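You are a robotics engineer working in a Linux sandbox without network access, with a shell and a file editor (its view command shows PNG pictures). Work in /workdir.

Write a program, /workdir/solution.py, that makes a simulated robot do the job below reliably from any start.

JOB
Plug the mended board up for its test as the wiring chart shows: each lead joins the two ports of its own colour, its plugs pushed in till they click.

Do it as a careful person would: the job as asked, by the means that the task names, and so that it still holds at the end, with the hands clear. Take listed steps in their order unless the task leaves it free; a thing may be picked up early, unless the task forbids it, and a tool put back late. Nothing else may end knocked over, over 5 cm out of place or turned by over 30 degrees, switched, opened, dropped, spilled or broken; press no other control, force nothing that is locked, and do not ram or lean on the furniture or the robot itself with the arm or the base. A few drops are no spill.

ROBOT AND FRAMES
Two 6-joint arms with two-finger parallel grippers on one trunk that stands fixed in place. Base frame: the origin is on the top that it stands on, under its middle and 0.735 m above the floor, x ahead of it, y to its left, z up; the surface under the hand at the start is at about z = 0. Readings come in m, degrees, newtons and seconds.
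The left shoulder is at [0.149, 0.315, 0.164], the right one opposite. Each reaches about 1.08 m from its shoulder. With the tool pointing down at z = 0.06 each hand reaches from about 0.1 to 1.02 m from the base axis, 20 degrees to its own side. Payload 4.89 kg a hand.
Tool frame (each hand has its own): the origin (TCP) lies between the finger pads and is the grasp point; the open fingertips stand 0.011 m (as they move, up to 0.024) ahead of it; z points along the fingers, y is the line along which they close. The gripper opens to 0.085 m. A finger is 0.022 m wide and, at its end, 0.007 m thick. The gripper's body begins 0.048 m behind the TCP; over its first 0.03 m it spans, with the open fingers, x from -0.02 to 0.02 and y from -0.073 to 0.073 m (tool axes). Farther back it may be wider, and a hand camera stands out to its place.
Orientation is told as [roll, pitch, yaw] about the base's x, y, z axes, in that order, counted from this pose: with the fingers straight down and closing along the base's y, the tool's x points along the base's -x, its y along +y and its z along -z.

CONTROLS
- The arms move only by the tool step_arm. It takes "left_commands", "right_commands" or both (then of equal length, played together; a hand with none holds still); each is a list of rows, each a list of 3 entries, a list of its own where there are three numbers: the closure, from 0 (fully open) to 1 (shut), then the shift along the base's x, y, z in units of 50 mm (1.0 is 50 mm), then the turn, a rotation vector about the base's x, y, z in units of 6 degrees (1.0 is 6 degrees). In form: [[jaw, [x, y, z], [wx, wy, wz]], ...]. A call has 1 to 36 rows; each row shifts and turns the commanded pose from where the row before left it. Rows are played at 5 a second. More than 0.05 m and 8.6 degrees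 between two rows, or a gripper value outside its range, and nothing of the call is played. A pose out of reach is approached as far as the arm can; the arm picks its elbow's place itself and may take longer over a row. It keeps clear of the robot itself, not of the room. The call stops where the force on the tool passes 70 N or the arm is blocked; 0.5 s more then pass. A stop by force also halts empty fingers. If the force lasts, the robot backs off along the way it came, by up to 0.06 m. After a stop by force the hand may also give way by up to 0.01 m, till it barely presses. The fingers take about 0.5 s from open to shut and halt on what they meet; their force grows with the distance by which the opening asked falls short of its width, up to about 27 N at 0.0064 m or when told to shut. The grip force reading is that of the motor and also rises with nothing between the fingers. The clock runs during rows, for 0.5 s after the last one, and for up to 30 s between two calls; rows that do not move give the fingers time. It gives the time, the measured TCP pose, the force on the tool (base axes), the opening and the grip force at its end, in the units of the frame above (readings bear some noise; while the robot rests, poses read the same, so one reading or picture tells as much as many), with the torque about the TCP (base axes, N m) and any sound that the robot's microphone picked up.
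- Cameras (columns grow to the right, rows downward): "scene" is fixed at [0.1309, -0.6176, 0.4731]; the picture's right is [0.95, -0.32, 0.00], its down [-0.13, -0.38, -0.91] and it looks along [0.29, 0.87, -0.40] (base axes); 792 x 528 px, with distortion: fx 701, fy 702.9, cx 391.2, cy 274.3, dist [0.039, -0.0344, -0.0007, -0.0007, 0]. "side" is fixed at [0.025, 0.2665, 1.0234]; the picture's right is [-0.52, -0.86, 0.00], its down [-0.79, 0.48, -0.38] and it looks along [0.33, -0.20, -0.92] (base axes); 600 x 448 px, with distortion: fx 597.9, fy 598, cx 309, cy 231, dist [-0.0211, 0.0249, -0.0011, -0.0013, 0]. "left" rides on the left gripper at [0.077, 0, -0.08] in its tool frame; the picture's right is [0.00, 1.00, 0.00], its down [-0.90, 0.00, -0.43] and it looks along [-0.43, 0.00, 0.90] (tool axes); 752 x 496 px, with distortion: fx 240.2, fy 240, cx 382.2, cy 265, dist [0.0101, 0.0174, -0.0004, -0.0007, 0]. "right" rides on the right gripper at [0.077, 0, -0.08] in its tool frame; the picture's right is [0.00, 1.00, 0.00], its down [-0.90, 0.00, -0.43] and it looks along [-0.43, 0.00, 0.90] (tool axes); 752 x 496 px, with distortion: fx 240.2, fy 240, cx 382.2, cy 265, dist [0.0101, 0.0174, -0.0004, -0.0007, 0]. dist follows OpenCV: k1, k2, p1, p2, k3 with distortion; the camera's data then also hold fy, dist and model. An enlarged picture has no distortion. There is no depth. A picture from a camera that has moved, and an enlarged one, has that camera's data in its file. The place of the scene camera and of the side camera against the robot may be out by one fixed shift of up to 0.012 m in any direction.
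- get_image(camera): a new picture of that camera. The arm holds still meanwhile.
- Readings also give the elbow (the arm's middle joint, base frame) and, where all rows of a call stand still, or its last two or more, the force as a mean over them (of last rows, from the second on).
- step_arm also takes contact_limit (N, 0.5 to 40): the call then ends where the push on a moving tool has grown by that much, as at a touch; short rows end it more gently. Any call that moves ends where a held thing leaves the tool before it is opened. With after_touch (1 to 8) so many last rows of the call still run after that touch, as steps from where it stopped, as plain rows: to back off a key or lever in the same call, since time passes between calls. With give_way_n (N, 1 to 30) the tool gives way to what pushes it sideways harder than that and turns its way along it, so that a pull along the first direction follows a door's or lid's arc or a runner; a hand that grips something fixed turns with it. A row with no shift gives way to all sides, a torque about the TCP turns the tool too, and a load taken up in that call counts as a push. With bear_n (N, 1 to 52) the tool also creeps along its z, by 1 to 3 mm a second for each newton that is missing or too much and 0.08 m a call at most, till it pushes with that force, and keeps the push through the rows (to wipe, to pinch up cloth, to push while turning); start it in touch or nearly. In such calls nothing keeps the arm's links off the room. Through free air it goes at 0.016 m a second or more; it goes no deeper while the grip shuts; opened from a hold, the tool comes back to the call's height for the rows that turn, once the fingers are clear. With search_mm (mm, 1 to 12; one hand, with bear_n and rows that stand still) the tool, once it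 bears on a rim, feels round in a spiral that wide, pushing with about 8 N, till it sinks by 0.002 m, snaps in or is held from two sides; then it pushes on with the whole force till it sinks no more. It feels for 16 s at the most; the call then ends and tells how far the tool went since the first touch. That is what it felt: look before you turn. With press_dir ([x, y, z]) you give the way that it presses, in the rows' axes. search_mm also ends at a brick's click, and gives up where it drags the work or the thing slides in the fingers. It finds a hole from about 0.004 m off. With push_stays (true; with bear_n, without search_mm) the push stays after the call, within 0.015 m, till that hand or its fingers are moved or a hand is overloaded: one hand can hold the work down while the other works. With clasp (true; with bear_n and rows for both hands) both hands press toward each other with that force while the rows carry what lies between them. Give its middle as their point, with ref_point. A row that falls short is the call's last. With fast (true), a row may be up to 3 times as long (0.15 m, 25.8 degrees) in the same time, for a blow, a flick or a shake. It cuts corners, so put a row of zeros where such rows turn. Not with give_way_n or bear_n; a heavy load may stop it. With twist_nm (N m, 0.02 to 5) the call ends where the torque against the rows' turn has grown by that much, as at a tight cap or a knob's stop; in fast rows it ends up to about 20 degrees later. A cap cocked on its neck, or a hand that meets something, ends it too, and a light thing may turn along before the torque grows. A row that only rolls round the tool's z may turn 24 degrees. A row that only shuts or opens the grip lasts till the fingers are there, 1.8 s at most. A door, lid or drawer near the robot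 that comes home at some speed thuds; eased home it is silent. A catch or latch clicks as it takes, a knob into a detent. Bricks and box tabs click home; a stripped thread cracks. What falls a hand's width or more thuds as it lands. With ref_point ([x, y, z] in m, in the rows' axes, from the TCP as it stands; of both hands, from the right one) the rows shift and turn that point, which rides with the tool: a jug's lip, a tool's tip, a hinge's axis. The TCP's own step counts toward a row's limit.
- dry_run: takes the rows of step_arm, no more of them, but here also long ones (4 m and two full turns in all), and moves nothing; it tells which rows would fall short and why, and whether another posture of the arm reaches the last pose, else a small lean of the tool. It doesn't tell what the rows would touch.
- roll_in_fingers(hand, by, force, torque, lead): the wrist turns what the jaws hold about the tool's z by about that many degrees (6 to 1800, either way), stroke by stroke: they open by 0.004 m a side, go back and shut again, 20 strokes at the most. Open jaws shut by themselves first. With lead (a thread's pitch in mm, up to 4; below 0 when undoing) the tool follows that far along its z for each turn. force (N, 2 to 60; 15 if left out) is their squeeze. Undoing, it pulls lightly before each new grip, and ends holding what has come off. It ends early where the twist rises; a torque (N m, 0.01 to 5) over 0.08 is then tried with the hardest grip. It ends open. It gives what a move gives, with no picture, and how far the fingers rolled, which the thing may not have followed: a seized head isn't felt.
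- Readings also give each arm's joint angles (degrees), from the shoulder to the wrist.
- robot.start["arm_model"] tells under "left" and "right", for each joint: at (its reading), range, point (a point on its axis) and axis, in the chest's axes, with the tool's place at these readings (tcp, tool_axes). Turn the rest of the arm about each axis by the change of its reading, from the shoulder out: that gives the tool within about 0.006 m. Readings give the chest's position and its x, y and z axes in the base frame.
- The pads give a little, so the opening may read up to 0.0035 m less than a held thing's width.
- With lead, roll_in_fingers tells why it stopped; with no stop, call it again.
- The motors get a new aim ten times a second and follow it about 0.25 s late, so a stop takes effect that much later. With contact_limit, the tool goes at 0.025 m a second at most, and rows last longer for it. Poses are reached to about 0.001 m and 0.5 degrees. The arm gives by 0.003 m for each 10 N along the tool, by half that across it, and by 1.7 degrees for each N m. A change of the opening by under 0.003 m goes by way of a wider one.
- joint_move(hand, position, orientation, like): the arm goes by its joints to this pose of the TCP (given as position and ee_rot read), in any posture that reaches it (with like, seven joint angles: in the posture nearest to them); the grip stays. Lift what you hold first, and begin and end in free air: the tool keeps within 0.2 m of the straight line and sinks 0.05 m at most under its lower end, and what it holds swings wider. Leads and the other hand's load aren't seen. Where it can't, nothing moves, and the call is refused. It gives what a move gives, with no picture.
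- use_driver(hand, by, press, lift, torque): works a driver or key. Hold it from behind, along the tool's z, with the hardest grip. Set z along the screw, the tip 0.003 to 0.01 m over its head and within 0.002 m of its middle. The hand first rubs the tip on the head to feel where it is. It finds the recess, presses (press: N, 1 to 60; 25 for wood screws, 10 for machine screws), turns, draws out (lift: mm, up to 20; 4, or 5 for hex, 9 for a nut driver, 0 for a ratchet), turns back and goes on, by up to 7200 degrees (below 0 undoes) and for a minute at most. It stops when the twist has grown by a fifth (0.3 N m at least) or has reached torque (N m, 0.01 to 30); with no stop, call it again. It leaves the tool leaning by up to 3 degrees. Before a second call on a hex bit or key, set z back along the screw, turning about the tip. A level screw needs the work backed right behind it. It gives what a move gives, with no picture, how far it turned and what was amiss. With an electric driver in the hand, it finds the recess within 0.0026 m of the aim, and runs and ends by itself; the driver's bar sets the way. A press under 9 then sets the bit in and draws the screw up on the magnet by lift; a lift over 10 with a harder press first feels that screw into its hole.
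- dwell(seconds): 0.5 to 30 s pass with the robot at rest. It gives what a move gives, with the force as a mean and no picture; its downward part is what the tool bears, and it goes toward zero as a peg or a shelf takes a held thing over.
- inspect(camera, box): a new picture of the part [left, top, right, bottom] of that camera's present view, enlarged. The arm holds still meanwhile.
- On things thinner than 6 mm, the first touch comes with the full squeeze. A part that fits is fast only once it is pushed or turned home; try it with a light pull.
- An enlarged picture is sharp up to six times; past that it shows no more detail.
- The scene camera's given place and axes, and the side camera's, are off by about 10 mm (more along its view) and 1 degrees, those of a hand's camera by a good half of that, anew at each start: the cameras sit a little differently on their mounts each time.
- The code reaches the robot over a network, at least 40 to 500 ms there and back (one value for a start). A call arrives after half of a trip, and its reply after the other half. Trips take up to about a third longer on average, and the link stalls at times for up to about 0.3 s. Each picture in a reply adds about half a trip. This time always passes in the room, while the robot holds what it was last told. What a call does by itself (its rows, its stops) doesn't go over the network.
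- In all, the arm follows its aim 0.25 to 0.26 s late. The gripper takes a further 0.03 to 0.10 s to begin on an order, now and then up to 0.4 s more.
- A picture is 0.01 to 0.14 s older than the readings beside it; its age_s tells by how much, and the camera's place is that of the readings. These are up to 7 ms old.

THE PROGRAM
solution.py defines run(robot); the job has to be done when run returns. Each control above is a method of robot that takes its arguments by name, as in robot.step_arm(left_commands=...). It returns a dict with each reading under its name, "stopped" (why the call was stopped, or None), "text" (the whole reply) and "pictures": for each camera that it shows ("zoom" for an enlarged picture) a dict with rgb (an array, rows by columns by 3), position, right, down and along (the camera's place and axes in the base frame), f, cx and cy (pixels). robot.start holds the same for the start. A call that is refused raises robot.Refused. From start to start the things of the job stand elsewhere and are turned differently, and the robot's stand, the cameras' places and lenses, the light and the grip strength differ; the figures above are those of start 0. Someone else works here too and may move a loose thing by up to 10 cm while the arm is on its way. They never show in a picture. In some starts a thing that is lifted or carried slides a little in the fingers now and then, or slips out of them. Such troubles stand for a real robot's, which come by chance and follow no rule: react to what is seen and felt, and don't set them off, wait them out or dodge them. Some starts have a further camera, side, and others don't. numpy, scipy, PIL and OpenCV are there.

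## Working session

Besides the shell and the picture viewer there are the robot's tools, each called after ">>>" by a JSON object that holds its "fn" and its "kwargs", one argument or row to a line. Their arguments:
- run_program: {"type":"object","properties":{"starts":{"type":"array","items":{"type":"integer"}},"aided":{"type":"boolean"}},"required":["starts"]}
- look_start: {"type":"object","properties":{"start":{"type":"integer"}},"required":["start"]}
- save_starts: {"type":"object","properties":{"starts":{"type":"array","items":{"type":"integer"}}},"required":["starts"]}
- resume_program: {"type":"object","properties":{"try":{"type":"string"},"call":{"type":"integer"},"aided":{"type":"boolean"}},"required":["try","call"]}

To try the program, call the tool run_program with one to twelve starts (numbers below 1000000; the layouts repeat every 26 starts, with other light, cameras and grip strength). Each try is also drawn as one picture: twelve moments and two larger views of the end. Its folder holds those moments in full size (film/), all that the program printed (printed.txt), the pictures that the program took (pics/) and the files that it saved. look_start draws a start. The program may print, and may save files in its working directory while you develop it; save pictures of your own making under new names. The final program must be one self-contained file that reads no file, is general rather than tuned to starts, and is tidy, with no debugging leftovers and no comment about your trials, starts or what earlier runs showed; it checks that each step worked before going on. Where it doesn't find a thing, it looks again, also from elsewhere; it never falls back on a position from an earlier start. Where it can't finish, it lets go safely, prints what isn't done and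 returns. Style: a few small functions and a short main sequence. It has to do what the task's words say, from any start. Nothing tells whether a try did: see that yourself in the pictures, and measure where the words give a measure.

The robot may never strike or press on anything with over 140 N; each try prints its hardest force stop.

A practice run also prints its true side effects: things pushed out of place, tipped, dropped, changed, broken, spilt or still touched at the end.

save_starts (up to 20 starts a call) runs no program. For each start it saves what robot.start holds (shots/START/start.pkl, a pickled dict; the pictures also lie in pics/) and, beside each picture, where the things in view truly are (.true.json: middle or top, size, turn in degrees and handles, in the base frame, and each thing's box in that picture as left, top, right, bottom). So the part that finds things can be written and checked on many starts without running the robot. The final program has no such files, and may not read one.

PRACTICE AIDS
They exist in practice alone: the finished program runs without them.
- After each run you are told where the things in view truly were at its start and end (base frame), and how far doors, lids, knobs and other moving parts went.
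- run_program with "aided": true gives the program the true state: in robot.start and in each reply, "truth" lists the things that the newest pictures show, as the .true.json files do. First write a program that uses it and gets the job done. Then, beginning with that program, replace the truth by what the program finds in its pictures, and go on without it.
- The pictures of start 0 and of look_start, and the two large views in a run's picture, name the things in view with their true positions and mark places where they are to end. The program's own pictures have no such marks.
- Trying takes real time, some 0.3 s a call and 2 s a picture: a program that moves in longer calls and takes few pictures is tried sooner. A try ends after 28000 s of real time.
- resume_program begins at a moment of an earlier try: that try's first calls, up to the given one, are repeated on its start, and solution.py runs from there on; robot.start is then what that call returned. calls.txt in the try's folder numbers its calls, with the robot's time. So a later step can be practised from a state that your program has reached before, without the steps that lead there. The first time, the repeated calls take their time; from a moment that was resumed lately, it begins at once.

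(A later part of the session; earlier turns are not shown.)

>>> {"fn": "run_program", "kwargs": {
  "starts": [9360,9361,9362,9363,9364,9365,9366,9367,9368,9369,9370,9371]
}}

```text
start 9360: the program ran to its end; ended at 395 s after 247 calls; force stops 0; side effects: none; picture: runs/051_start9360/film.png
truly, at the start (base frame, m): blue lead middle [0.258, 0.0, 0.003]; blue plug middle [0.348, 0.046, 0.006], turned -78.0 degrees; blue plug middle [0.359, -0.005, 0.006], turned -78.0 degrees; green lead middle [0.154, 0.295, 0.003]; green plug middle [0.233, 0.358, 0.006], turned -67.0 degrees; green plug middle [0.254, 0.31, 0.006], turned -67.0 degrees; yellow lead middle [0.246, -0.086, 0.003]; yellow plug middle [0.341, -0.051, 0.006], turned -85.0 degrees; yellow plug middle [0.346, -0.103, 0.006], turned -85.0 degrees; red lead middle [0.218, 0.211, 0.003]; red plug middle [0.312, 0.249, 0.006], turned -83.0 degrees; red plug middle [0.319, 0.198, 0.006], turned -83.0 degrees; wiring chart middle [0.591, 0.166, 0.133], turned -90.0 degrees; red scrap tray middle [0.32, 0.595, 0.014], turned -90.0 degrees; new copper stator middle [0.41, 0.715, 0.019], turned -90.0 degrees; blue relay middle [0.325, -0.25, 0.014], turned -90.0 degrees
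truly, at the end (base frame, m): blue lead middle [0.306, 0.334, 0.032]; blue plug middle [0.379, 0.236, 0.032], turned -90.0 degrees; blue plug middle [0.379, 0.425, 0.033], turned -90.0 degrees; green lead middle [0.286, 0.256, 0.017]; green plug middle [0.379, 0.32, 0.032], turned -90.0 degrees; green plug middle [0.379, 0.192, 0.032], turned -90.0 degrees; yellow lead middle [0.286, 0.084, 0.017]; yellow plug middle [0.379, 0.148, 0.032], turned -90.0 degrees; yellow plug middle [0.379, 0.02, 0.033], turned -90.0 degrees; red lead middle [0.306, 0.01, 0.03]; red plug middle [0.379, -0.085, 0.032], turned -90.0 degrees; red plug middle [0.379, 0.104, 0.032], turned -90.0 degrees; wiring chart middle [0.591, 0.166, 0.133], turned -90.0 degrees; white block capacitor middle [0.325, -0.32, 0.018], turned -90.0 degrees; power board leaflet middle [0.549, -0.49, 0.133], turned -90.0 degrees; finned heat sink middle [0.215, -0.305, 0.02], turned -90.0 degrees
All four leads are plugged in.

start 9361: the program ran to its end; ended at 386 s after 235 calls; force stops 0; side effects: none; picture: runs/051_start9361/film.png
truly, at the start (base frame, m): blue lead middle [0.271, 0.096, 0.003]; blue plug middle [0.367, 0.126, 0.006], turned -87.0 degrees; blue plug middle [0.37, 0.075, 0.006], turned -87.0 degrees; green lead middle [0.223, 0.346, 0.003]; green plug middle [0.298, 0.414, 0.006], turned -62.0 degrees; green plug middle [0.322, 0.368, 0.006], turned -62.0 degrees; yellow lead middle [0.301, -0.13, 0.003]; yellow plug middle [0.389, -0.081, 0.006], turned -76.0 degrees; yellow plug middle [0.402, -0.132, 0.006], turned -76.0 degrees; red lead middle [0.293, 0.212, 0.003]; red plug middle [0.394, 0.221, 0.006], turned -99.0 degrees; red plug middle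 [0.386, 0.17, 0.006], turned -99.0 degrees; red scrap tray middle [0.37, 0.595, 0.014], turned -90.0 degrees; wiring chart middle [0.649, 0.153, 0.133], turned -90.0 degrees; new copper stator middle [0.46, 0.715, 0.019], turned -90.0 degrees; burnt stator middle [0.285, 0.715, 0.019], turned -90.0 degrees
truly, at the end (base frame, m): blue lead middle [0.361, 0.343, 0.031]; blue plug middle [0.429, 0.236, 0.032], turned -90.0 degrees; blue plug middle [0.429, 0.425, 0.033], turned -90.0 degrees; green lead middle [0.336, 0.256, 0.017]; green plug middle [0.429, 0.32, 0.032], turned -90.0 degrees; green plug middle [0.429, 0.192, 0.032], turned -90.0 degrees; yellow lead middle [0.336, 0.084, 0.016]; yellow plug middle [0.429, 0.148, 0.032], turned -90.0 degrees; yellow plug middle [0.429, 0.02, 0.032], turned -90.0 degrees; red lead middle [0.356, 0.01, 0.029]; red plug middle [0.429, -0.085, 0.033], turned -90.0 degrees; red plug middle [0.429, 0.104, 0.032], turned -90.0 degrees; wiring chart middle [0.649, 0.153, 0.133], turned -90.0 degrees; white block capacitor middle [0.375, -0.32, 0.018], turned -90.0 degrees; finned heat sink middle [0.265, -0.305, 0.02], turned -90.0 degrees; blue parts carrier middle [0.32, -0.285, 0.005], turned -90.0 degrees
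All four leads are plugged in.

start 9362: the program ran to its end; ended at 343 s after 203 calls; force stops 0; side effects: none; picture: runs/051_start9362/film.png
truly, at the start (base frame, m): blue lead middle [0.283, 0.191, 0.003]; blue plug middle [0.38, 0.22, 0.006], turned -88.0 degrees; blue plug middle [0.382, 0.168, 0.006], turned -88.0 degrees; green lead middle [0.267, 0.429, 0.003]; green plug middle [0.367, 0.412, 0.006], turned -115.0 degrees; green plug middle [0.345, 0.365, 0.006], turned -115.0 degrees; yellow lead middle [0.238, 0.05, 0.003]; yellow plug middle [0.339, 0.06, 0.006], turned -99.0 degrees; yellow plug middle [0.33, 0.009, 0.006], turned -99.0 degrees; red lead middle [0.249, 0.334, 0.003]; red plug middle [0.345, 0.302, 0.006], turned -124.0 degrees; red plug middle [0.317, 0.259, 0.006], turned -124.0 degrees; wiring chart middle [0.646, 0.252, 0.133], turned -89.0 degrees; red scrap tray middle [0.37, 0.645, 0.014], turned -90.0 degrees; new copper stator middle [0.46, 0.765, 0.019], turned -90.0 degrees; burnt stator middle [0.285, 0.765, 0.019], turned -90.0 degrees
truly, at the end (base frame, m): blue lead middle [0.362, 0.395, 0.03]; blue plug middle [0.429, 0.286, 0.032], turned -90.0 degrees; blue plug middle [0.429, 0.475, 0.032], turned -90.0 degrees; green lead middle [0.336, 0.306, 0.017]; green plug middle [0.429, 0.37, 0.032], turned -90.0 degrees; green plug middle [0.429, 0.242, 0.032], turned -90.0 degrees; yellow lead middle [0.336, 0.134, 0.017]; yellow plug middle [0.429, 0.198, 0.032], turned -89.0 degrees; yellow plug middle [0.429, 0.07, 0.033], turned -90.0 degrees; red lead middle [0.356, 0.06, 0.031]; red plug middle [0.429, -0.035, 0.032], turned -90.0 degrees; red plug middle [0.429, 0.154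, 0.032], turned -90.0 degrees; wiring chart middle [0.646, 0.252, 0.133], turned -89.0 degrees; white block capacitor middle [0.375, -0.27, 0.018], turned -90.0 degrees; power board leaflet middle [0.599, -0.44, 0.133], turned -90.0 degrees; finned heat sink middle [0.265, -0.255, 0.02], turned -90.0 degrees
All four leads are plugged in.

start 9363: the program ran to its end; ended at 336 s after 203 calls; force stops 0; side effects: none; picture: runs/051_start9363/film.png
truly, at the start (base frame, m): blue lead middle [0.27, 0.128, 0.003]; blue plug middle [0.368, 0.168, 0.006], turned -94.0 degrees; blue plug middle [0.364, 0.116, 0.006], turned -94.0 degrees; green lead middle [0.259, 0.382, 0.003]; green plug middle [0.359, 0.397, 0.006], turned -96.0 degrees; green plug middle [0.353, 0.346, 0.006], turned -96.0 degrees; yellow lead middle [0.26, -0.111, 0.003]; yellow plug middle [0.331, -0.039, 0.006], turned -60.0 degrees; yellow plug middle [0.357, -0.084, 0.006], turned -60.0 degrees; red lead middle [0.207, 0.249, 0.003]; red plug middle [0.302, 0.212, 0.006], turned -126.0 degrees; red plug middle [0.271, 0.17, 0.006], turned -126.0 degrees; wiring chart middle [0.593, 0.17, 0.133], turned -90.0 degrees; red scrap tray middle [0.32, 0.595, 0.014], turned -90.0 degrees; new copper stator middle [0.41, 0.715, 0.019], turned -90.0 degrees; burnt stator middle [0.235, 0.715, 0.019], turned -90.0 degrees
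truly, at the end (base frame, m): blue lead middle [0.313, 0.342, 0.03]; blue plug middle [0.379, 0.236, 0.033], turned -90.0 degrees; blue plug middle [0.379, 0.425, 0.032], turned -90.0 degrees; green lead middle [0.286, 0.256, 0.017]; green plug middle [0.379, 0.32, 0.032], turned -90.0 degrees; green plug middle [0.379, 0.192, 0.032], turned -90.0 degrees; yellow lead middle [0.286, 0.084, 0.017]; yellow plug middle [0.379, 0.148, 0.033], turned -89.0 degrees; yellow plug middle [0.379, 0.02, 0.032], turned -90.0 degrees; red lead middle [0.308, 0.009, 0.028]; red plug middle [0.379, -0.085, 0.032], turned -90.0 degrees; red plug middle [0.379, 0.104, 0.032], turned -89.0 degrees; wiring chart middle [0.593, 0.17, 0.133], turned -90.0 degrees; white block capacitor middle [0.325, -0.32, 0.018], turned -90.0 degrees; power board leaflet middle [0.549, -0.49, 0.133], turned -90.0 degrees; blue relay middle [0.325, -0.25, 0.014], turned -90.0 degrees
All four leads are plugged in.

start 9364: the program ran to its end; ended at 418 s after 208 calls; force stops 0; side effects: none; picture: runs/051_start9364/film.png
truly, at the start (base frame, m): blue lead middle [0.268, 0.199, 0.003]; blue plug middle [0.369, 0.209, 0.006], turned -99.0 degrees; blue plug middle [0.36, 0.157, 0.006], turned -99.0 degrees; green lead middle [0.262, 0.368, 0.003]; green plug middle [0.334, 0.443, 0.006], turned -60.0 degrees; green plug middle [0.366, 0.378, 0.007], turned -68.0 degrees; yellow lead middle [0.263, -0.04, 0.003]; yellow plug middle [0.352, 0.008, 0.006], turned -77.0 degrees; yellow plug middle [0.364, -0.043, 0.006], turned -77.0 degrees; red lead middle [0.272, 0.359, 0.006]; red plug middle [0.365, 0.304, 0.006], turned -128.0 degrees; red plug middle [0.313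, 0.271, 0.006], turned -137.0 degrees; new copper stator middle [0.41, 0.715, 0.019], turned -90.0 degrees; wiring chart middle [0.6, 0.166, 0.133], turned -90.0 degrees; red scrap tray middle [0.32, 0.595, 0.014], turned -90.0 degrees; blower motor leaflet middle [0.584, 0.88, 0.133], turned -90.0 degrees
truly, at the end (base frame, m): blue lead middle [0.308, 0.337, 0.031]; blue plug middle [0.379, 0.236, 0.032], turned -90.0 degrees; blue plug middle [0.379, 0.425, 0.032], turned -90.0 degrees; green lead middle [0.286, 0.256, 0.017]; green plug middle [0.379, 0.32, 0.032], turned -90.0 degrees; green plug middle [0.379, 0.192, 0.032], turned -90.0 degrees; yellow lead middle [0.286, 0.083, 0.016]; yellow plug middle [0.379, 0.148, 0.032], turned -90.0 degrees; yellow plug middle [0.379, 0.02, 0.032], turned -90.0 degrees; red lead middle [0.305, 0.01, 0.029]; red plug middle [0.379, -0.085, 0.032], turned -90.0 degrees; red plug middle [0.379, 0.104, 0.032], turned -90.0 degrees; wiring chart middle [0.6, 0.166, 0.133], turned -90.0 degrees; white block capacitor middle [0.325, -0.32, 0.018], turned -90.0 degrees; power board leaflet middle [0.549, -0.49, 0.133], turned -90.0 degrees; finned heat sink middle [0.215, -0.305, 0.02], turned -90.0 degrees
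All four leads are plugged in.

start 9365: the program ran to its end; ended at 383 s after 218 calls; force stops 0; side effects: none; picture: runs/051_start9365/film.png
truly, at the start (base frame, m): blue lead middle [0.274, 0.069, 0.003]; blue plug middle [0.37, 0.112, 0.006], turned -78.0 degrees; blue plug middle [0.369, 0.064, 0.006], turned -74.0 degrees; green lead middle [0.234, 0.319, 0.004]; green plug middle [0.325, 0.352, 0.006], turned -86.0 degrees; green plug middle [0.336, 0.307, 0.006], turned -86.0 degrees; yellow lead middle [0.303, -0.022, 0.003]; yellow plug middle [0.401, -0.003, 0.006], turned -95.0 degrees; yellow plug middle [0.4, -0.052, 0.006], turned -95.0 degrees; red lead middle [0.291, 0.258, 0.003]; red plug middle [0.391, 0.259, 0.006], turned -106.0 degrees; red plug middle [0.38, 0.208, 0.006], turned -105.0 degrees; wiring chart middle [0.645, 0.166, 0.133], turned -88.0 degrees; red scrap tray middle [0.37, 0.595, 0.014], turned -90.0 degrees; new copper stator middle [0.46, 0.715, 0.019], turned -90.0 degrees; burnt stator middle [0.285, 0.715, 0.019], turned -90.0 degrees
truly, at the end (base frame, m): blue lead middle [0.359, 0.339, 0.031]; blue plug middle [0.429, 0.236, 0.032], turned -90.0 degrees; blue plug middle [0.429, 0.425, 0.032], turned -90.0 degrees; green lead middle [0.336, 0.255, 0.016]; green plug middle [0.429, 0.32, 0.032], turned -90.0 degrees; green plug middle [0.429, 0.192, 0.032], turned -90.0 degrees; yellow lead middle [0.336, 0.084, 0.017]; yellow plug middle [0.429, 0.148, 0.032], turned -90.0 degrees; yellow plug middle [0.429, 0.02, 0.032], turned -90.0 degrees; red lead middle [0.355, 0.01, 0.029]; red plug middle [0.429, -0.085, 0.032], turned -90.0 degrees; red plug middle [0.429, 0.104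, 0.031], turned -90.0 degrees; wiring chart middle [0.645, 0.166, 0.133], turned -88.0 degrees; white block capacitor middle [0.375, -0.32, 0.018], turned -90.0 degrees; finned heat sink middle [0.265, -0.305, 0.02], turned -90.0 degrees; blue parts carrier middle [0.32, -0.285, 0.005], turned -90.0 degrees
All four leads are plugged in.

start 9366: the program ran to its end; ended at 397 s after 219 calls; force stops 0; side effects: none; picture: runs/051_start9366/film.png
truly, at the start (base frame, m): blue lead middle [0.264, 0.053, 0.003]; blue plug middle [0.35, 0.106, 0.006], turned -73.0 degrees; blue plug middle [0.365, 0.056, 0.006], turned -73.0 degrees; green lead middle [0.263, 0.368, 0.003]; green plug middle [0.354, 0.409, 0.006], turned -80.0 degrees; green plug middle [0.364, 0.359, 0.006], turned -85.0 degrees; yellow lead middle [0.216, -0.065, 0.003]; yellow plug middle [0.309, -0.025, 0.006], turned -81.0 degrees; yellow plug middle [0.317, -0.076, 0.006], turned -81.0 degrees; red lead middle [0.193, 0.254, 0.003]; red plug middle [0.28, 0.294, 0.006], turned -82.0 degrees; red plug middle [0.297, 0.255, 0.006], turned -81.0 degrees; red scrap tray middle [0.32, 0.595, 0.014], turned -90.0 degrees; new copper stator middle [0.41, 0.715, 0.019], turned -90.0 degrees; wiring chart middle [0.6, 0.162, 0.133], turned -89.0 degrees; burnt stator middle [0.235, 0.715, 0.019], turned -90.0 degrees
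truly, at the end (base frame, m): blue lead middle [0.305, 0.333, 0.031]; blue plug middle [0.379, 0.236, 0.032], turned -90.0 degrees; blue plug middle [0.379, 0.425, 0.032], turned -90.0 degrees; green lead middle [0.286, 0.255, 0.016]; green plug middle [0.379, 0.32, 0.032], turned -90.0 degrees; green plug middle [0.379, 0.192, 0.032], turned -90.0 degrees; yellow lead middle [0.286, 0.084, 0.017]; yellow plug middle [0.379, 0.148, 0.032], turned -89.0 degrees; yellow plug middle [0.379, 0.02, 0.032], turned -90.0 degrees; red lead middle [0.306, 0.01, 0.03]; red plug middle [0.379, -0.085, 0.032], turned -90.0 degrees; red plug middle [0.379, 0.104, 0.032], turned -90.0 degrees; wiring chart middle [0.6, 0.162, 0.133], turned -89.0 degrees; white block capacitor middle [0.325, -0.32, 0.018], turned -90.0 degrees; power board leaflet middle [0.549, -0.49, 0.133], turned -90.0 degrees; blue relay middle [0.325, -0.25, 0.014], turned -90.0 degrees
All four leads are plugged in.

start 9367: the program ran to its end; ended at 421 s after 272 calls; force stops 0; side effects: none; picture: runs/051_start9367/film.png
truly, at the start (base frame, m): blue lead middle [0.267, 0.067, 0.003]; blue plug middle [0.368, 0.062, 0.006], turned -108.0 degrees; blue plug middle [0.352, 0.013, 0.006], turned -108.0 degrees; green lead middle [0.259, 0.382, 0.003]; green plug middle [0.333, 0.451, 0.006], turned -62.0 degrees; green plug middle [0.357, 0.404, 0.006], turned -62.0 degrees; yellow lead middle [0.174, -0.015, 0.003]; yellow plug middle [0.269, 0.019, 0.006], turned -85.0 degrees; yellow plug middle [0.273, -0.032, 0.006], turned -85.0 degrees; red lead middle [0.193, 0.19, 0.003]; red plug middle [0.274, 0.251, 0.006], turned -68.0 degrees; red plug middle [0.294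, 0.203, 0.006], turned -68.0 degrees; red scrap tray middle [0.32, 0.595, 0.014], turned -90.0 degrees; new copper stator middle [0.41, 0.715, 0.019], turned -90.0 degrees; wiring chart middle [0.593, 0.17, 0.133], turned -90.0 degrees; burnt stator middle [0.235, 0.715, 0.019], turned -90.0 degrees
truly, at the end (base frame, m): blue lead middle [0.306, 0.334, 0.03]; blue plug middle [0.379, 0.236, 0.032], turned -90.0 degrees; blue plug middle [0.379, 0.425, 0.032], turned -90.0 degrees; green lead middle [0.286, 0.256, 0.016]; green plug middle [0.379, 0.32, 0.032], turned -90.0 degrees; green plug middle [0.379, 0.192, 0.032], turned -90.0 degrees; yellow lead middle [0.286, 0.084, 0.017]; yellow plug middle [0.379, 0.148, 0.032], turned -90.0 degrees; yellow plug middle [0.379, 0.02, 0.032], turned -90.0 degrees; red lead middle [0.306, 0.01, 0.031]; red plug middle [0.379, -0.085, 0.033], turned -90.0 degrees; red plug middle [0.379, 0.104, 0.032], turned -90.0 degrees; wiring chart middle [0.593, 0.17, 0.133], turned -90.0 degrees; white block capacitor middle [0.325, -0.32, 0.018], turned -90.0 degrees; power board leaflet middle [0.549, -0.49, 0.133], turned -90.0 degrees; finned heat sink middle [0.215, -0.305, 0.02], turned -90.0 degrees
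All four leads are plugged in.

start 9368: the program ran to its end; ended at 336 s after 219 calls; force stops 0; side effects: none; picture: runs/051_start9368/film.png
truly, at the start (base frame, m): blue lead middle [0.215, 0.103, 0.003]; blue plug middle [0.313, 0.129, 0.006], turned -90.0 degrees; blue plug middle [0.313, 0.077, 0.006], turned -90.0 degrees; green lead middle [0.26, 0.441, 0.003]; green plug middle [0.361, 0.446, 0.006], turned -103.0 degrees; green plug middle [0.35, 0.395, 0.006], turned -103.0 degrees; yellow lead middle [0.196, -0.032, 0.003]; yellow plug middle [0.287, 0.013, 0.006], turned -78.0 degrees; yellow plug middle [0.297, -0.038, 0.006], turned -78.0 degrees; red lead middle [0.249, 0.198, 0.003]; red plug middle [0.346, 0.227, 0.006], turned -88.0 degrees; red plug middle [0.348, 0.175, 0.006], turned -88.0 degrees; wiring chart middle [0.598, 0.147, 0.133], turned -89.0 degrees; new copper stator middle [0.41, 0.715, 0.019], turned -90.0 degrees; red scrap tray middle [0.32, 0.595, 0.014], turned -90.0 degrees; blower motor leaflet middle [0.584, 0.88, 0.133], turned -90.0 degrees
truly, at the end (base frame, m): blue lead middle [0.309, 0.336, 0.032]; blue plug middle [0.379, 0.236, 0.032], turned -90.0 degrees; blue plug middle [0.379, 0.425, 0.032], turned -90.0 degrees; green lead middle [0.286, 0.256, 0.017]; green plug middle [0.379, 0.32, 0.032], turned -90.0 degrees; green plug middle [0.379, 0.192, 0.032], turned -90.0 degrees; yellow lead middle [0.286, 0.084, 0.016]; yellow plug middle [0.379, 0.148, 0.032], turned -90.0 degrees; yellow plug middle [0.379, 0.02, 0.032], turned -90.0 degrees; red lead middle [0.306, 0.011, 0.029]; red plug middle [0.379, -0.085, 0.032], turned -90.0 degrees; red plug middle [0.379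, 0.104, 0.032], turned -90.0 degrees; wiring chart middle [0.598, 0.147, 0.133], turned -89.0 degrees; white block capacitor middle [0.325, -0.32, 0.018], turned -90.0 degrees; power board leaflet middle [0.549, -0.49, 0.133], turned -90.0 degrees; finned heat sink middle [0.215, -0.305, 0.02], turned -90.0 degrees
All four leads are plugged in.

start 9369: the program ran to its end; ended at 385 s after 247 calls; force stops 0; side effects: none; picture: runs/051_start9369/film.png
truly, at the start (base frame, m): blue lead middle [0.249, 0.098, 0.003]; blue plug middle [0.338, 0.147, 0.006], turned -76.0 degrees; blue plug middle [0.35, 0.096, 0.006], turned -76.0 degrees; green lead middle [0.307, 0.468, 0.003]; green plug middle [0.405, 0.443, 0.006], turned -119.0 degrees; green plug middle [0.38, 0.398, 0.006], turned -119.0 degrees; yellow lead middle [0.246, -0.027, 0.003]; yellow plug middle [0.332, 0.026, 0.006], turned -74.0 degrees; yellow plug middle [0.347, -0.024, 0.006], turned -74.0 degrees; red lead middle [0.233, 0.204, 0.003]; red plug middle [0.314, 0.265, 0.006], turned -68.0 degrees; red plug middle [0.334, 0.217, 0.006], turned -68.0 degrees; wiring chart middle [0.642, 0.239, 0.133], turned -90.0 degrees; blue relay middle [0.375, -0.2, 0.014], turned -90.0 degrees; round buzzer middle [0.32, -0.2, 0.011], turned -90.0 degrees; red scrap tray middle [0.37, 0.645, 0.014], turned -90.0 degrees
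truly, at the end (base frame, m): blue lead middle [0.358, 0.387, 0.03]; blue plug middle [0.429, 0.286, 0.033], turned -90.0 degrees; blue plug middle [0.429, 0.475, 0.032], turned -90.0 degrees; green lead middle [0.336, 0.306, 0.016]; green plug middle [0.429, 0.37, 0.032], turned -90.0 degrees; green plug middle [0.429, 0.242, 0.032], turned -90.0 degrees; yellow lead middle [0.336, 0.134, 0.016]; yellow plug middle [0.429, 0.198, 0.032], turned -89.0 degrees; yellow plug middle [0.429, 0.07, 0.032], turned -90.0 degrees; red lead middle [0.355, 0.057, 0.032]; red plug middle [0.429, -0.035, 0.032], turned -90.0 degrees; red plug middle [0.429, 0.154, 0.033], turned -89.0 degrees; wiring chart middle [0.642, 0.239, 0.133], turned -90.0 degrees; white block capacitor middle [0.375, -0.27, 0.018], turned -90.0 degrees; power board leaflet middle [0.599, -0.44, 0.133], turned -90.0 degrees; finned heat sink middle [0.265, -0.255, 0.02], turned -90.0 degrees
All four leads are plugged in.

start 9370: the program ran to its end; ended at 318 s after 204 calls; force stops 0; side effects: none; picture: runs/051_start9370/film.png
truly, at the start (base frame, m): blue lead middle [0.263, 0.126, 0.003]; blue plug middle [0.361, 0.152, 0.006], turned -90.0 degrees; blue plug middle [0.361, 0.1, 0.006], turned -90.0 degrees; green lead middle [0.246, 0.392, 0.003]; green plug middle [0.341, 0.424, 0.006], turned -87.0 degrees; green plug middle [0.344, 0.372, 0.006], turned -87.0 degrees; yellow lead middle [0.22, 0.013, 0.003]; yellow plug middle [0.321, 0.022, 0.006], turned -100.0 degrees; yellow plug middle [0.312, -0.029, 0.006], turned -100.0 degrees; red lead middle [0.227, 0.248, 0.003]; red plug middle [0.325, 0.223, 0.006], turned -119.0 degrees; red plug middle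 [0.3, 0.178, 0.006], turned -119.0 degrees; new copper stator middle [0.41, 0.715, 0.019], turned -90.0 degrees; red scrap tray middle [0.32, 0.595, 0.014], turned -90.0 degrees; burnt stator middle [0.235, 0.715, 0.019], turned -90.0 degrees; wiring chart middle [0.593, 0.17, 0.133], turned -90.0 degrees
truly, at the end (base frame, m): blue lead middle [0.307, 0.335, 0.03]; blue plug middle [0.379, 0.236, 0.032], turned -90.0 degrees; blue plug middle [0.379, 0.425, 0.032], turned -90.0 degrees; green lead middle [0.286, 0.255, 0.016]; green plug middle [0.379, 0.32, 0.032], turned -90.0 degrees; green plug middle [0.379, 0.192, 0.032], turned -90.0 degrees; yellow lead middle [0.286, 0.084, 0.016]; yellow plug middle [0.379, 0.148, 0.032], turned -90.0 degrees; yellow plug middle [0.379, 0.02, 0.032], turned -90.0 degrees; red lead middle [0.306, 0.01, 0.028]; red plug middle [0.379, -0.085, 0.032], turned -90.0 degrees; red plug middle [0.379, 0.104, 0.032], turned -90.0 degrees; wiring chart middle [0.593, 0.17, 0.133], turned -90.0 degrees; white block capacitor middle [0.325, -0.32, 0.018], turned -90.0 degrees; power board leaflet middle [0.549, -0.49, 0.133], turned -90.0 degrees; finned heat sink middle [0.215, -0.305, 0.02], turned -90.0 degrees
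All four leads are plugged in.

start 9371: the program ran to its end; ended at 404 s after 233 calls; force stops 0; side effects: none; picture: runs/051_start9371/film.png
truly, at the start (base frame, m): blue lead middle [0.247, 0.133, 0.003]; blue plug middle [0.347, 0.125, 0.006], turned -109.0 degrees; blue plug middle [0.33, 0.076, 0.006], turned -109.0 degrees; green lead middle [0.254, 0.462, 0.003]; green plug middle [0.355, 0.461, 0.006], turned -106.0 degrees; green plug middle [0.341, 0.411, 0.006], turned -106.0 degrees; yellow lead middle [0.125, 0.096, 0.003]; yellow plug middle [0.223, 0.07, 0.006], turned -120.0 degrees; yellow plug middle [0.196, 0.025, 0.006], turned -120.0 degrees; red lead middle [0.179, 0.255, 0.003]; red plug middle [0.28, 0.267, 0.006], turned -98.0 degrees; red plug middle [0.273, 0.216, 0.006], turned -98.0 degrees; wiring chart middle [0.596, 0.247, 0.133], turned -90.0 degrees; red scrap tray middle [0.32, 0.645, 0.014], turned -90.0 degrees; blue relay middle [0.325, -0.2, 0.014], turned -90.0 degrees; new copper stator middle [0.41, 0.765, 0.019], turned -90.0 degrees
truly, at the end (base frame, m): blue lead middle [0.304, 0.382, 0.03]; blue plug middle [0.379, 0.286, 0.032], turned -90.0 degrees; blue plug middle [0.379, 0.475, 0.032], turned -90.0 degrees; green lead middle [0.286, 0.305, 0.016]; green plug middle [0.379, 0.37, 0.032], turned -90.0 degrees; green plug middle [0.379, 0.242, 0.032], turned -90.0 degrees; yellow lead middle [0.286, 0.134, 0.016]; yellow plug middle [0.379, 0.198, 0.032], turned -90.0 degrees; yellow plug middle [0.379, 0.07, 0.032], turned -90.0 degrees; red lead middle [0.306, 0.06, 0.029]; red plug middle [0.379, -0.035, 0.032], turned -90.0 degrees; red plug middle [0.379, 0.154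, 0.032], turned -90.0 degrees; wiring chart middle [0.596, 0.247, 0.133], turned -90.0 degrees; power board leaflet middle [0.549, -0.44, 0.133], turned -90.0 degrees; white block capacitor middle [0.325, -0.27, 0.018], turned -90.0 degrees; finned heat sink middle [0.215, -0.255, 0.02], turned -90.0 degrees
All four leads are plugged in.
```

>>> {"fn": "run_program", "kwargs": {
  "starts": [9372,9373,9374,9375,9376,9377,9378]
}}

```text
start 9372: the program ran to its end; ended at 347 s after 218 calls; force stops 0; side effects: none; picture: runs/052_start9372/film.png
truly, at the start (base frame, m): blue lead middle [0.25, 0.039, 0.003]; blue plug middle [0.342, 0.082, 0.006], turned -80.0 degrees; blue plug middle [0.351, 0.031, 0.006], turned -80.0 degrees; green lead middle [0.253, 0.339, 0.003]; green plug middle [0.35, 0.365, 0.006], turned -90.0 degrees; green plug middle [0.35, 0.313, 0.006], turned -90.0 degrees; yellow lead middle [0.245, -0.044, 0.003]; yellow plug middle [0.345, -0.053, 0.006], turned -110.0 degrees; yellow plug middle [0.327, -0.102, 0.006], turned -110.0 degrees; red lead middle [0.256, 0.154, 0.003]; red plug middle [0.334, 0.22, 0.006], turned -65.0 degrees; red plug middle [0.356, 0.173, 0.006], turned -65.0 degrees; wiring chart middle [0.589, 0.16, 0.133], turned -90.0 degrees; red scrap tray middle [0.32, 0.595, 0.014], turned -90.0 degrees; new copper stator middle [0.41, 0.715, 0.019], turned -90.0 degrees; burnt stator middle [0.235, 0.715, 0.019], turned -90.0 degrees
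truly, at the end (base frame, m): blue lead middle [0.306, 0.333, 0.032]; blue plug middle [0.379, 0.236, 0.032], turned -90.0 degrees; blue plug middle [0.379, 0.425, 0.032], turned -90.0 degrees; green lead middle [0.286, 0.255, 0.016]; green plug middle [0.379, 0.32, 0.032], turned -90.0 degrees; green plug middle [0.379, 0.192, 0.032], turned -90.0 degrees; yellow lead middle [0.286, 0.084, 0.017]; yellow plug middle [0.379, 0.148, 0.032], turned -89.0 degrees; yellow plug middle [0.379, 0.02, 0.032], turned -90.0 degrees; red lead middle [0.306, 0.01, 0.03]; red plug middle [0.379, -0.085, 0.032], turned -90.0 degrees; red plug middle [0.379, 0.104, 0.032], turned -90.0 degrees; wiring chart middle [0.589, 0.16, 0.133], turned -90.0 degrees; power board leaflet middle [0.549, -0.49, 0.133], turned -90.0 degrees; white block capacitor middle [0.325, -0.32, 0.018], turned -90.0 degrees; finned heat sink middle [0.215, -0.305, 0.02], turned -90.0 degrees
All four leads are plugged in.

start 9373: the program ran to its end; ended at 333 s after 204 calls; force stops 0; side effects: none; picture: runs/052_start9373/film.png
truly, at the start (base frame, m): blue lead middle [0.236, 0.136, 0.003]; blue plug middle [0.336, 0.141, 0.006], turned -102.0 degrees; blue plug middle [0.326, 0.09, 0.006], turned -102.0 degrees; green lead middle [0.242, 0.387, 0.003]; green plug middle [0.337, 0.421, 0.006], turned -86.0 degrees; green plug middle [0.341, 0.369, 0.006], turned -86.0 degrees; yellow lead middle [0.251, -0.017, 0.003]; yellow plug middle [0.35, 0.006, 0.006], turned -92.0 degrees; yellow plug middle [0.348, -0.046, 0.006], turned -92.0 degrees; red lead middle [0.281, 0.279, 0.003]; red plug middle [0.375, 0.316, 0.006], turned -83.0 degrees; red plug middle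 [0.381, 0.265, 0.006], turned -83.0 degrees; red scrap tray middle [0.37, 0.595, 0.014], turned -90.0 degrees; new copper stator middle [0.46, 0.715, 0.019], turned -90.0 degrees; wiring chart middle [0.646, 0.156, 0.133], turned -89.0 degrees; burnt stator middle [0.285, 0.715, 0.019], turned -90.0 degrees
truly, at the end (base frame, m): blue lead middle [0.358, 0.339, 0.031]; blue plug middle [0.429, 0.236, 0.032], turned -90.0 degrees; blue plug middle [0.429, 0.425, 0.032], turned -90.0 degrees; green lead middle [0.336, 0.256, 0.017]; green plug middle [0.429, 0.32, 0.032], turned -90.0 degrees; green plug middle [0.429, 0.192, 0.032], turned -90.0 degrees; yellow lead middle [0.336, 0.084, 0.016]; yellow plug middle [0.429, 0.148, 0.032], turned -90.0 degrees; yellow plug middle [0.429, 0.02, 0.032], turned -90.0 degrees; red lead middle [0.356, 0.011, 0.029]; red plug middle [0.429, -0.085, 0.032], turned -90.0 degrees; red plug middle [0.429, 0.104, 0.032], turned -90.0 degrees; wiring chart middle [0.646, 0.156, 0.133], turned -89.0 degrees; white block capacitor middle [0.375, -0.32, 0.018], turned -90.0 degrees; finned heat sink middle [0.265, -0.305, 0.02], turned -90.0 degrees; blue parts carrier middle [0.32, -0.285, 0.005], turned -90.0 degrees
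All four leads are plugged in.

start 9374: the program ran to its end; ended at 441 s after 244 calls; force stops 0; side effects: none; picture: runs/052_start9374/film.png
truly, at the start (base frame, m): blue lead middle [0.207, 0.002, 0.004]; blue plug middle [0.271, 0.071, 0.006], turned -62.0 degrees; blue plug middle [0.313, 0.03, 0.006], turned -68.0 degrees; green lead middle [0.25, 0.407, 0.003]; green plug middle [0.342, 0.448, 0.006], turned -81.0 degrees; green plug middle [0.35, 0.397, 0.006], turned -81.0 degrees; yellow lead middle [0.181, -0.026, 0.003]; yellow plug middle [0.283, -0.036, 0.007], turned -108.0 degrees; yellow plug middle [0.264, -0.083, 0.006], turned -110.0 degrees; red lead middle [0.193, 0.267, 0.003]; red plug middle [0.294, 0.277, 0.006], turned -99.0 degrees; red plug middle [0.285, 0.226, 0.006], turned -99.0 degrees; new copper stator middle [0.41, 0.715, 0.019], turned -90.0 degrees; wiring chart middle [0.593, 0.17, 0.133], turned -90.0 degrees; red scrap tray middle [0.32, 0.595, 0.014], turned -90.0 degrees; blower motor leaflet middle [0.584, 0.88, 0.133], turned -90.0 degrees
truly, at the end (base frame, m): blue lead middle [0.308, 0.332, 0.029]; blue plug middle [0.379, 0.236, 0.032], turned -90.0 degrees; blue plug middle [0.379, 0.425, 0.032], turned -90.0 degrees; green lead middle [0.286, 0.257, 0.016]; green plug middle [0.379, 0.32, 0.032], turned -90.0 degrees; green plug middle [0.379, 0.192, 0.032], turned -90.0 degrees; yellow lead middle [0.286, 0.086, 0.015]; yellow plug middle [0.379, 0.148, 0.032], turned -90.0 degrees; yellow plug middle [0.379, 0.02, 0.032], turned -90.0 degrees; red lead middle [0.306, 0.01, 0.03]; red plug middle [0.379, -0.085, 0.032], turned -90.0 degrees; red plug middle [0.379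, 0.104, 0.032], turned -90.0 degrees; wiring chart middle [0.593, 0.17, 0.133], turned -90.0 degrees; power board leaflet middle [0.549, -0.49, 0.133], turned -90.0 degrees; white block capacitor middle [0.325, -0.32, 0.018], turned -90.0 degrees; finned heat sink middle [0.215, -0.305, 0.02], turned -90.0 degrees
All four leads are plugged in.

start 9375: the program ran to its end; ended at 345 s after 218 calls; force stops 0; side effects: none; picture: runs/052_start9375/film.png
truly, at the start (base frame, m): blue lead middle [0.235, 0.053, 0.003]; blue plug middle [0.309, 0.122, 0.006], turned -61.0 degrees; blue plug middle [0.334, 0.077, 0.006], turned -61.0 degrees; green lead middle [0.229, 0.287, 0.003]; green plug middle [0.31, 0.348, 0.006], turned -67.0 degrees; green plug middle [0.329, 0.299, 0.006], turned -69.0 degrees; yellow lead middle [0.183, -0.037, 0.003]; yellow plug middle [0.281, -0.011, 0.006], turned -90.0 degrees; yellow plug middle [0.281, -0.063, 0.006], turned -90.0 degrees; red lead middle [0.257, 0.215, 0.003]; red plug middle [0.35, 0.254, 0.006], turned -84.0 degrees; red plug middle [0.358, 0.203, 0.006], turned -82.0 degrees; wiring chart middle [0.6, 0.162, 0.133], turned -91.0 degrees; new copper stator middle [0.41, 0.715, 0.019], turned -90.0 degrees; red scrap tray middle [0.32, 0.595, 0.014], turned -90.0 degrees; burnt stator middle [0.235, 0.715, 0.019], turned -90.0 degrees
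truly, at the end (base frame, m): blue lead middle [0.306, 0.333, 0.032]; blue plug middle [0.379, 0.236, 0.032], turned -90.0 degrees; blue plug middle [0.379, 0.425, 0.033], turned -90.0 degrees; green lead middle [0.286, 0.256, 0.016]; green plug middle [0.379, 0.32, 0.032], turned -90.0 degrees; green plug middle [0.379, 0.192, 0.032], turned -90.0 degrees; yellow lead middle [0.286, 0.084, 0.017]; yellow plug middle [0.379, 0.148, 0.033], turned -89.0 degrees; yellow plug middle [0.379, 0.02, 0.032], turned -90.0 degrees; red lead middle [0.306, 0.01, 0.03]; red plug middle [0.379, -0.085, 0.032], turned -90.0 degrees; red plug middle [0.379, 0.104, 0.033], turned -89.0 degrees; wiring chart middle [0.6, 0.162, 0.133], turned -91.0 degrees; white block capacitor middle [0.325, -0.32, 0.018], turned -90.0 degrees; power board leaflet middle [0.549, -0.49, 0.133], turned -90.0 degrees; blue relay middle [0.325, -0.25, 0.014], turned -90.0 degrees
All four leads are plugged in.

start 9376: the program ran to its end; ended at 368 s after 209 calls; force stops 0; side effects: none; picture: runs/052_start9376/film.png
truly, at the start (base frame, m): blue lead middle [0.279, 0.165, 0.003]; blue plug middle [0.379, 0.177, 0.006], turned -98.0 degrees; blue plug middle [0.372, 0.126, 0.006], turned -98.0 degrees; green lead middle [0.216, 0.324, 0.004]; green plug middle [0.283, 0.4, 0.006], turned -58.0 degrees; green plug middle [0.311, 0.355, 0.006], turned -56.0 degrees; yellow lead middle [0.314, -0.076, 0.003]; yellow plug middle [0.391, -0.011, 0.006], turned -65.0 degrees; yellow plug middle [0.413, -0.059, 0.006], turned -65.0 degrees; red lead middle [0.262, 0.308, 0.003]; red plug middle [0.361, 0.285, 0.006], turned -119.0 degrees; red plug middle [0.336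, 0.239, 0.006], turned -117.0 degrees; wiring chart middle [0.645, 0.187, 0.133], turned -89.0 degrees; new copper stator middle [0.46, 0.715, 0.019], turned -90.0 degrees; red scrap tray middle [0.37, 0.595, 0.014], turned -90.0 degrees; blower motor leaflet middle [0.634, 0.88, 0.133], turned -90.0 degrees
truly, at the end (base frame, m): blue lead middle [0.363, 0.348, 0.029]; blue plug middle [0.429, 0.236, 0.032], turned -90.0 degrees; blue plug middle [0.429, 0.425, 0.032], turned -90.0 degrees; green lead middle [0.336, 0.256, 0.017]; green plug middle [0.429, 0.32, 0.032], turned -90.0 degrees; green plug middle [0.429, 0.192, 0.032], turned -90.0 degrees; yellow lead middle [0.336, 0.083, 0.016]; yellow plug middle [0.429, 0.148, 0.032], turned -89.0 degrees; yellow plug middle [0.429, 0.02, 0.032], turned -90.0 degrees; red lead middle [0.355, 0.01, 0.03]; red plug middle [0.429, -0.085, 0.032], turned -90.0 degrees; red plug middle [0.429, 0.104, 0.032], turned -90.0 degrees; wiring chart middle [0.645, 0.187, 0.133], turned -89.0 degrees; white block capacitor middle [0.375, -0.32, 0.018], turned -90.0 degrees; finned heat sink middle [0.265, -0.305, 0.02], turned -90.0 degrees; blue parts carrier middle [0.32, -0.285, 0.005], turned -90.0 degrees
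All four leads are plugged in.

start 9377: the program ran to its end; ended at 432 s after 218 calls; force stops 0; side effects: none; picture: runs/052_start9377/film.png
truly, at the start (base frame, m): blue lead middle [0.223, 0.207, 0.003]; blue plug middle [0.324, 0.203, 0.006], turned -107.0 degrees; blue plug middle [0.309, 0.153, 0.006], turned -107.0 degrees; green lead middle [0.253, 0.381, 0.003]; green plug middle [0.329, 0.447, 0.006], turned -64.0 degrees; green plug middle [0.352, 0.401, 0.006], turned -64.0 degrees; yellow lead middle [0.294, 0.03, 0.003]; yellow plug middle [0.382, 0.08, 0.006], turned -75.0 degrees; yellow plug middle [0.395, 0.03, 0.006], turned -75.0 degrees; red lead middle [0.294, 0.291, 0.003]; red plug middle [0.379, 0.345, 0.006], turned -73.0 degrees; red plug middle [0.395, 0.295, 0.006], turned -73.0 degrees; wiring chart middle [0.646, 0.248, 0.133], turned -90.0 degrees; blue relay middle [0.375, -0.2, 0.014], turned -90.0 degrees; red scrap tray middle [0.37, 0.645, 0.014], turned -90.0 degrees; round buzzer middle [0.32, -0.2, 0.011], turned -90.0 degrees
truly, at the end (base frame, m): blue lead middle [0.36, 0.391, 0.031]; blue plug middle [0.429, 0.286, 0.032], turned -90.0 degrees; blue plug middle [0.429, 0.475, 0.032], turned -90.0 degrees; green lead middle [0.336, 0.306, 0.016]; green plug middle [0.429, 0.37, 0.032], turned -90.0 degrees; green plug middle [0.429, 0.242, 0.032], turned -90.0 degrees; yellow lead middle [0.336, 0.134, 0.017]; yellow plug middle [0.429, 0.198, 0.032], turned -89.0 degrees; yellow plug middle [0.429, 0.07, 0.032], turned -90.0 degrees; red lead middle [0.356, 0.06, 0.03]; red plug middle [0.429, -0.035, 0.032], turned -90.0 degrees; red plug middle [0.429, 0.154, 0.032], turned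 -90.0 degrees; wiring chart middle [0.646, 0.248, 0.133], turned -90.0 degrees; white block capacitor middle [0.375, -0.27, 0.018], turned -90.0 degrees; power board leaflet middle [0.599, -0.44, 0.133], turned -90.0 degrees; finned heat sink middle [0.265, -0.255, 0.02], turned -90.0 degrees
All four leads are plugged in.

start 9378: the program ran to its end; ended at 367 s after 219 calls; force stops 0; side effects: none; picture: runs/052_start9378/film.png
truly, at the start (base frame, m): blue lead middle [0.284, 0.112, 0.003]; blue plug middle [0.38, 0.142, 0.006], turned -88.0 degrees; blue plug middle [0.382, 0.09, 0.006], turned -88.0 degrees; green lead middle [0.252, 0.382, 0.003]; green plug middle [0.351, 0.362, 0.006], turned -116.0 degrees; green plug middle [0.328, 0.315, 0.006], turned -116.0 degrees; yellow lead middle [0.187, -0.036, 0.003]; yellow plug middle [0.28, 0.004, 0.006], turned -82.0 degrees; yellow plug middle [0.288, -0.048, 0.006], turned -82.0 degrees; red lead middle [0.305, 0.227, 0.003]; red plug middle [0.402, 0.254, 0.006], turned -90.0 degrees; red plug middle [0.403, 0.202, 0.006], turned -90.0 degrees; red scrap tray middle [0.37, 0.595, 0.014], turned -90.0 degrees; new copper stator middle [0.46, 0.715, 0.019], turned -90.0 degrees; burnt stator middle [0.285, 0.715, 0.019], turned -90.0 degrees; wiring chart middle [0.64, 0.144, 0.133], turned -90.0 degrees
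truly, at the end (base frame, m): blue lead middle [0.361, 0.346, 0.03]; blue plug middle [0.429, 0.236, 0.032], turned -90.0 degrees; blue plug middle [0.429, 0.425, 0.032], turned -90.0 degrees; green lead middle [0.336, 0.256, 0.017]; green plug middle [0.429, 0.32, 0.032], turned -90.0 degrees; green plug middle [0.429, 0.192, 0.032], turned -90.0 degrees; yellow lead middle [0.336, 0.084, 0.017]; yellow plug middle [0.429, 0.148, 0.032], turned -90.0 degrees; yellow plug middle [0.429, 0.02, 0.033], turned -90.0 degrees; red lead middle [0.355, 0.01, 0.031]; red plug middle [0.429, -0.085, 0.033], turned -90.0 degrees; red plug middle [0.429, 0.104, 0.032], turned -89.0 degrees; wiring chart middle [0.64, 0.144, 0.133], turned -90.0 degrees; white block capacitor middle [0.375, -0.32, 0.018], turned -90.0 degrees; finned heat sink middle [0.265, -0.305, 0.02], turned -90.0 degrees; blue parts carrier middle [0.32, -0.285, 0.005], turned -90.0 degrees
All four leads are plugged in.
```

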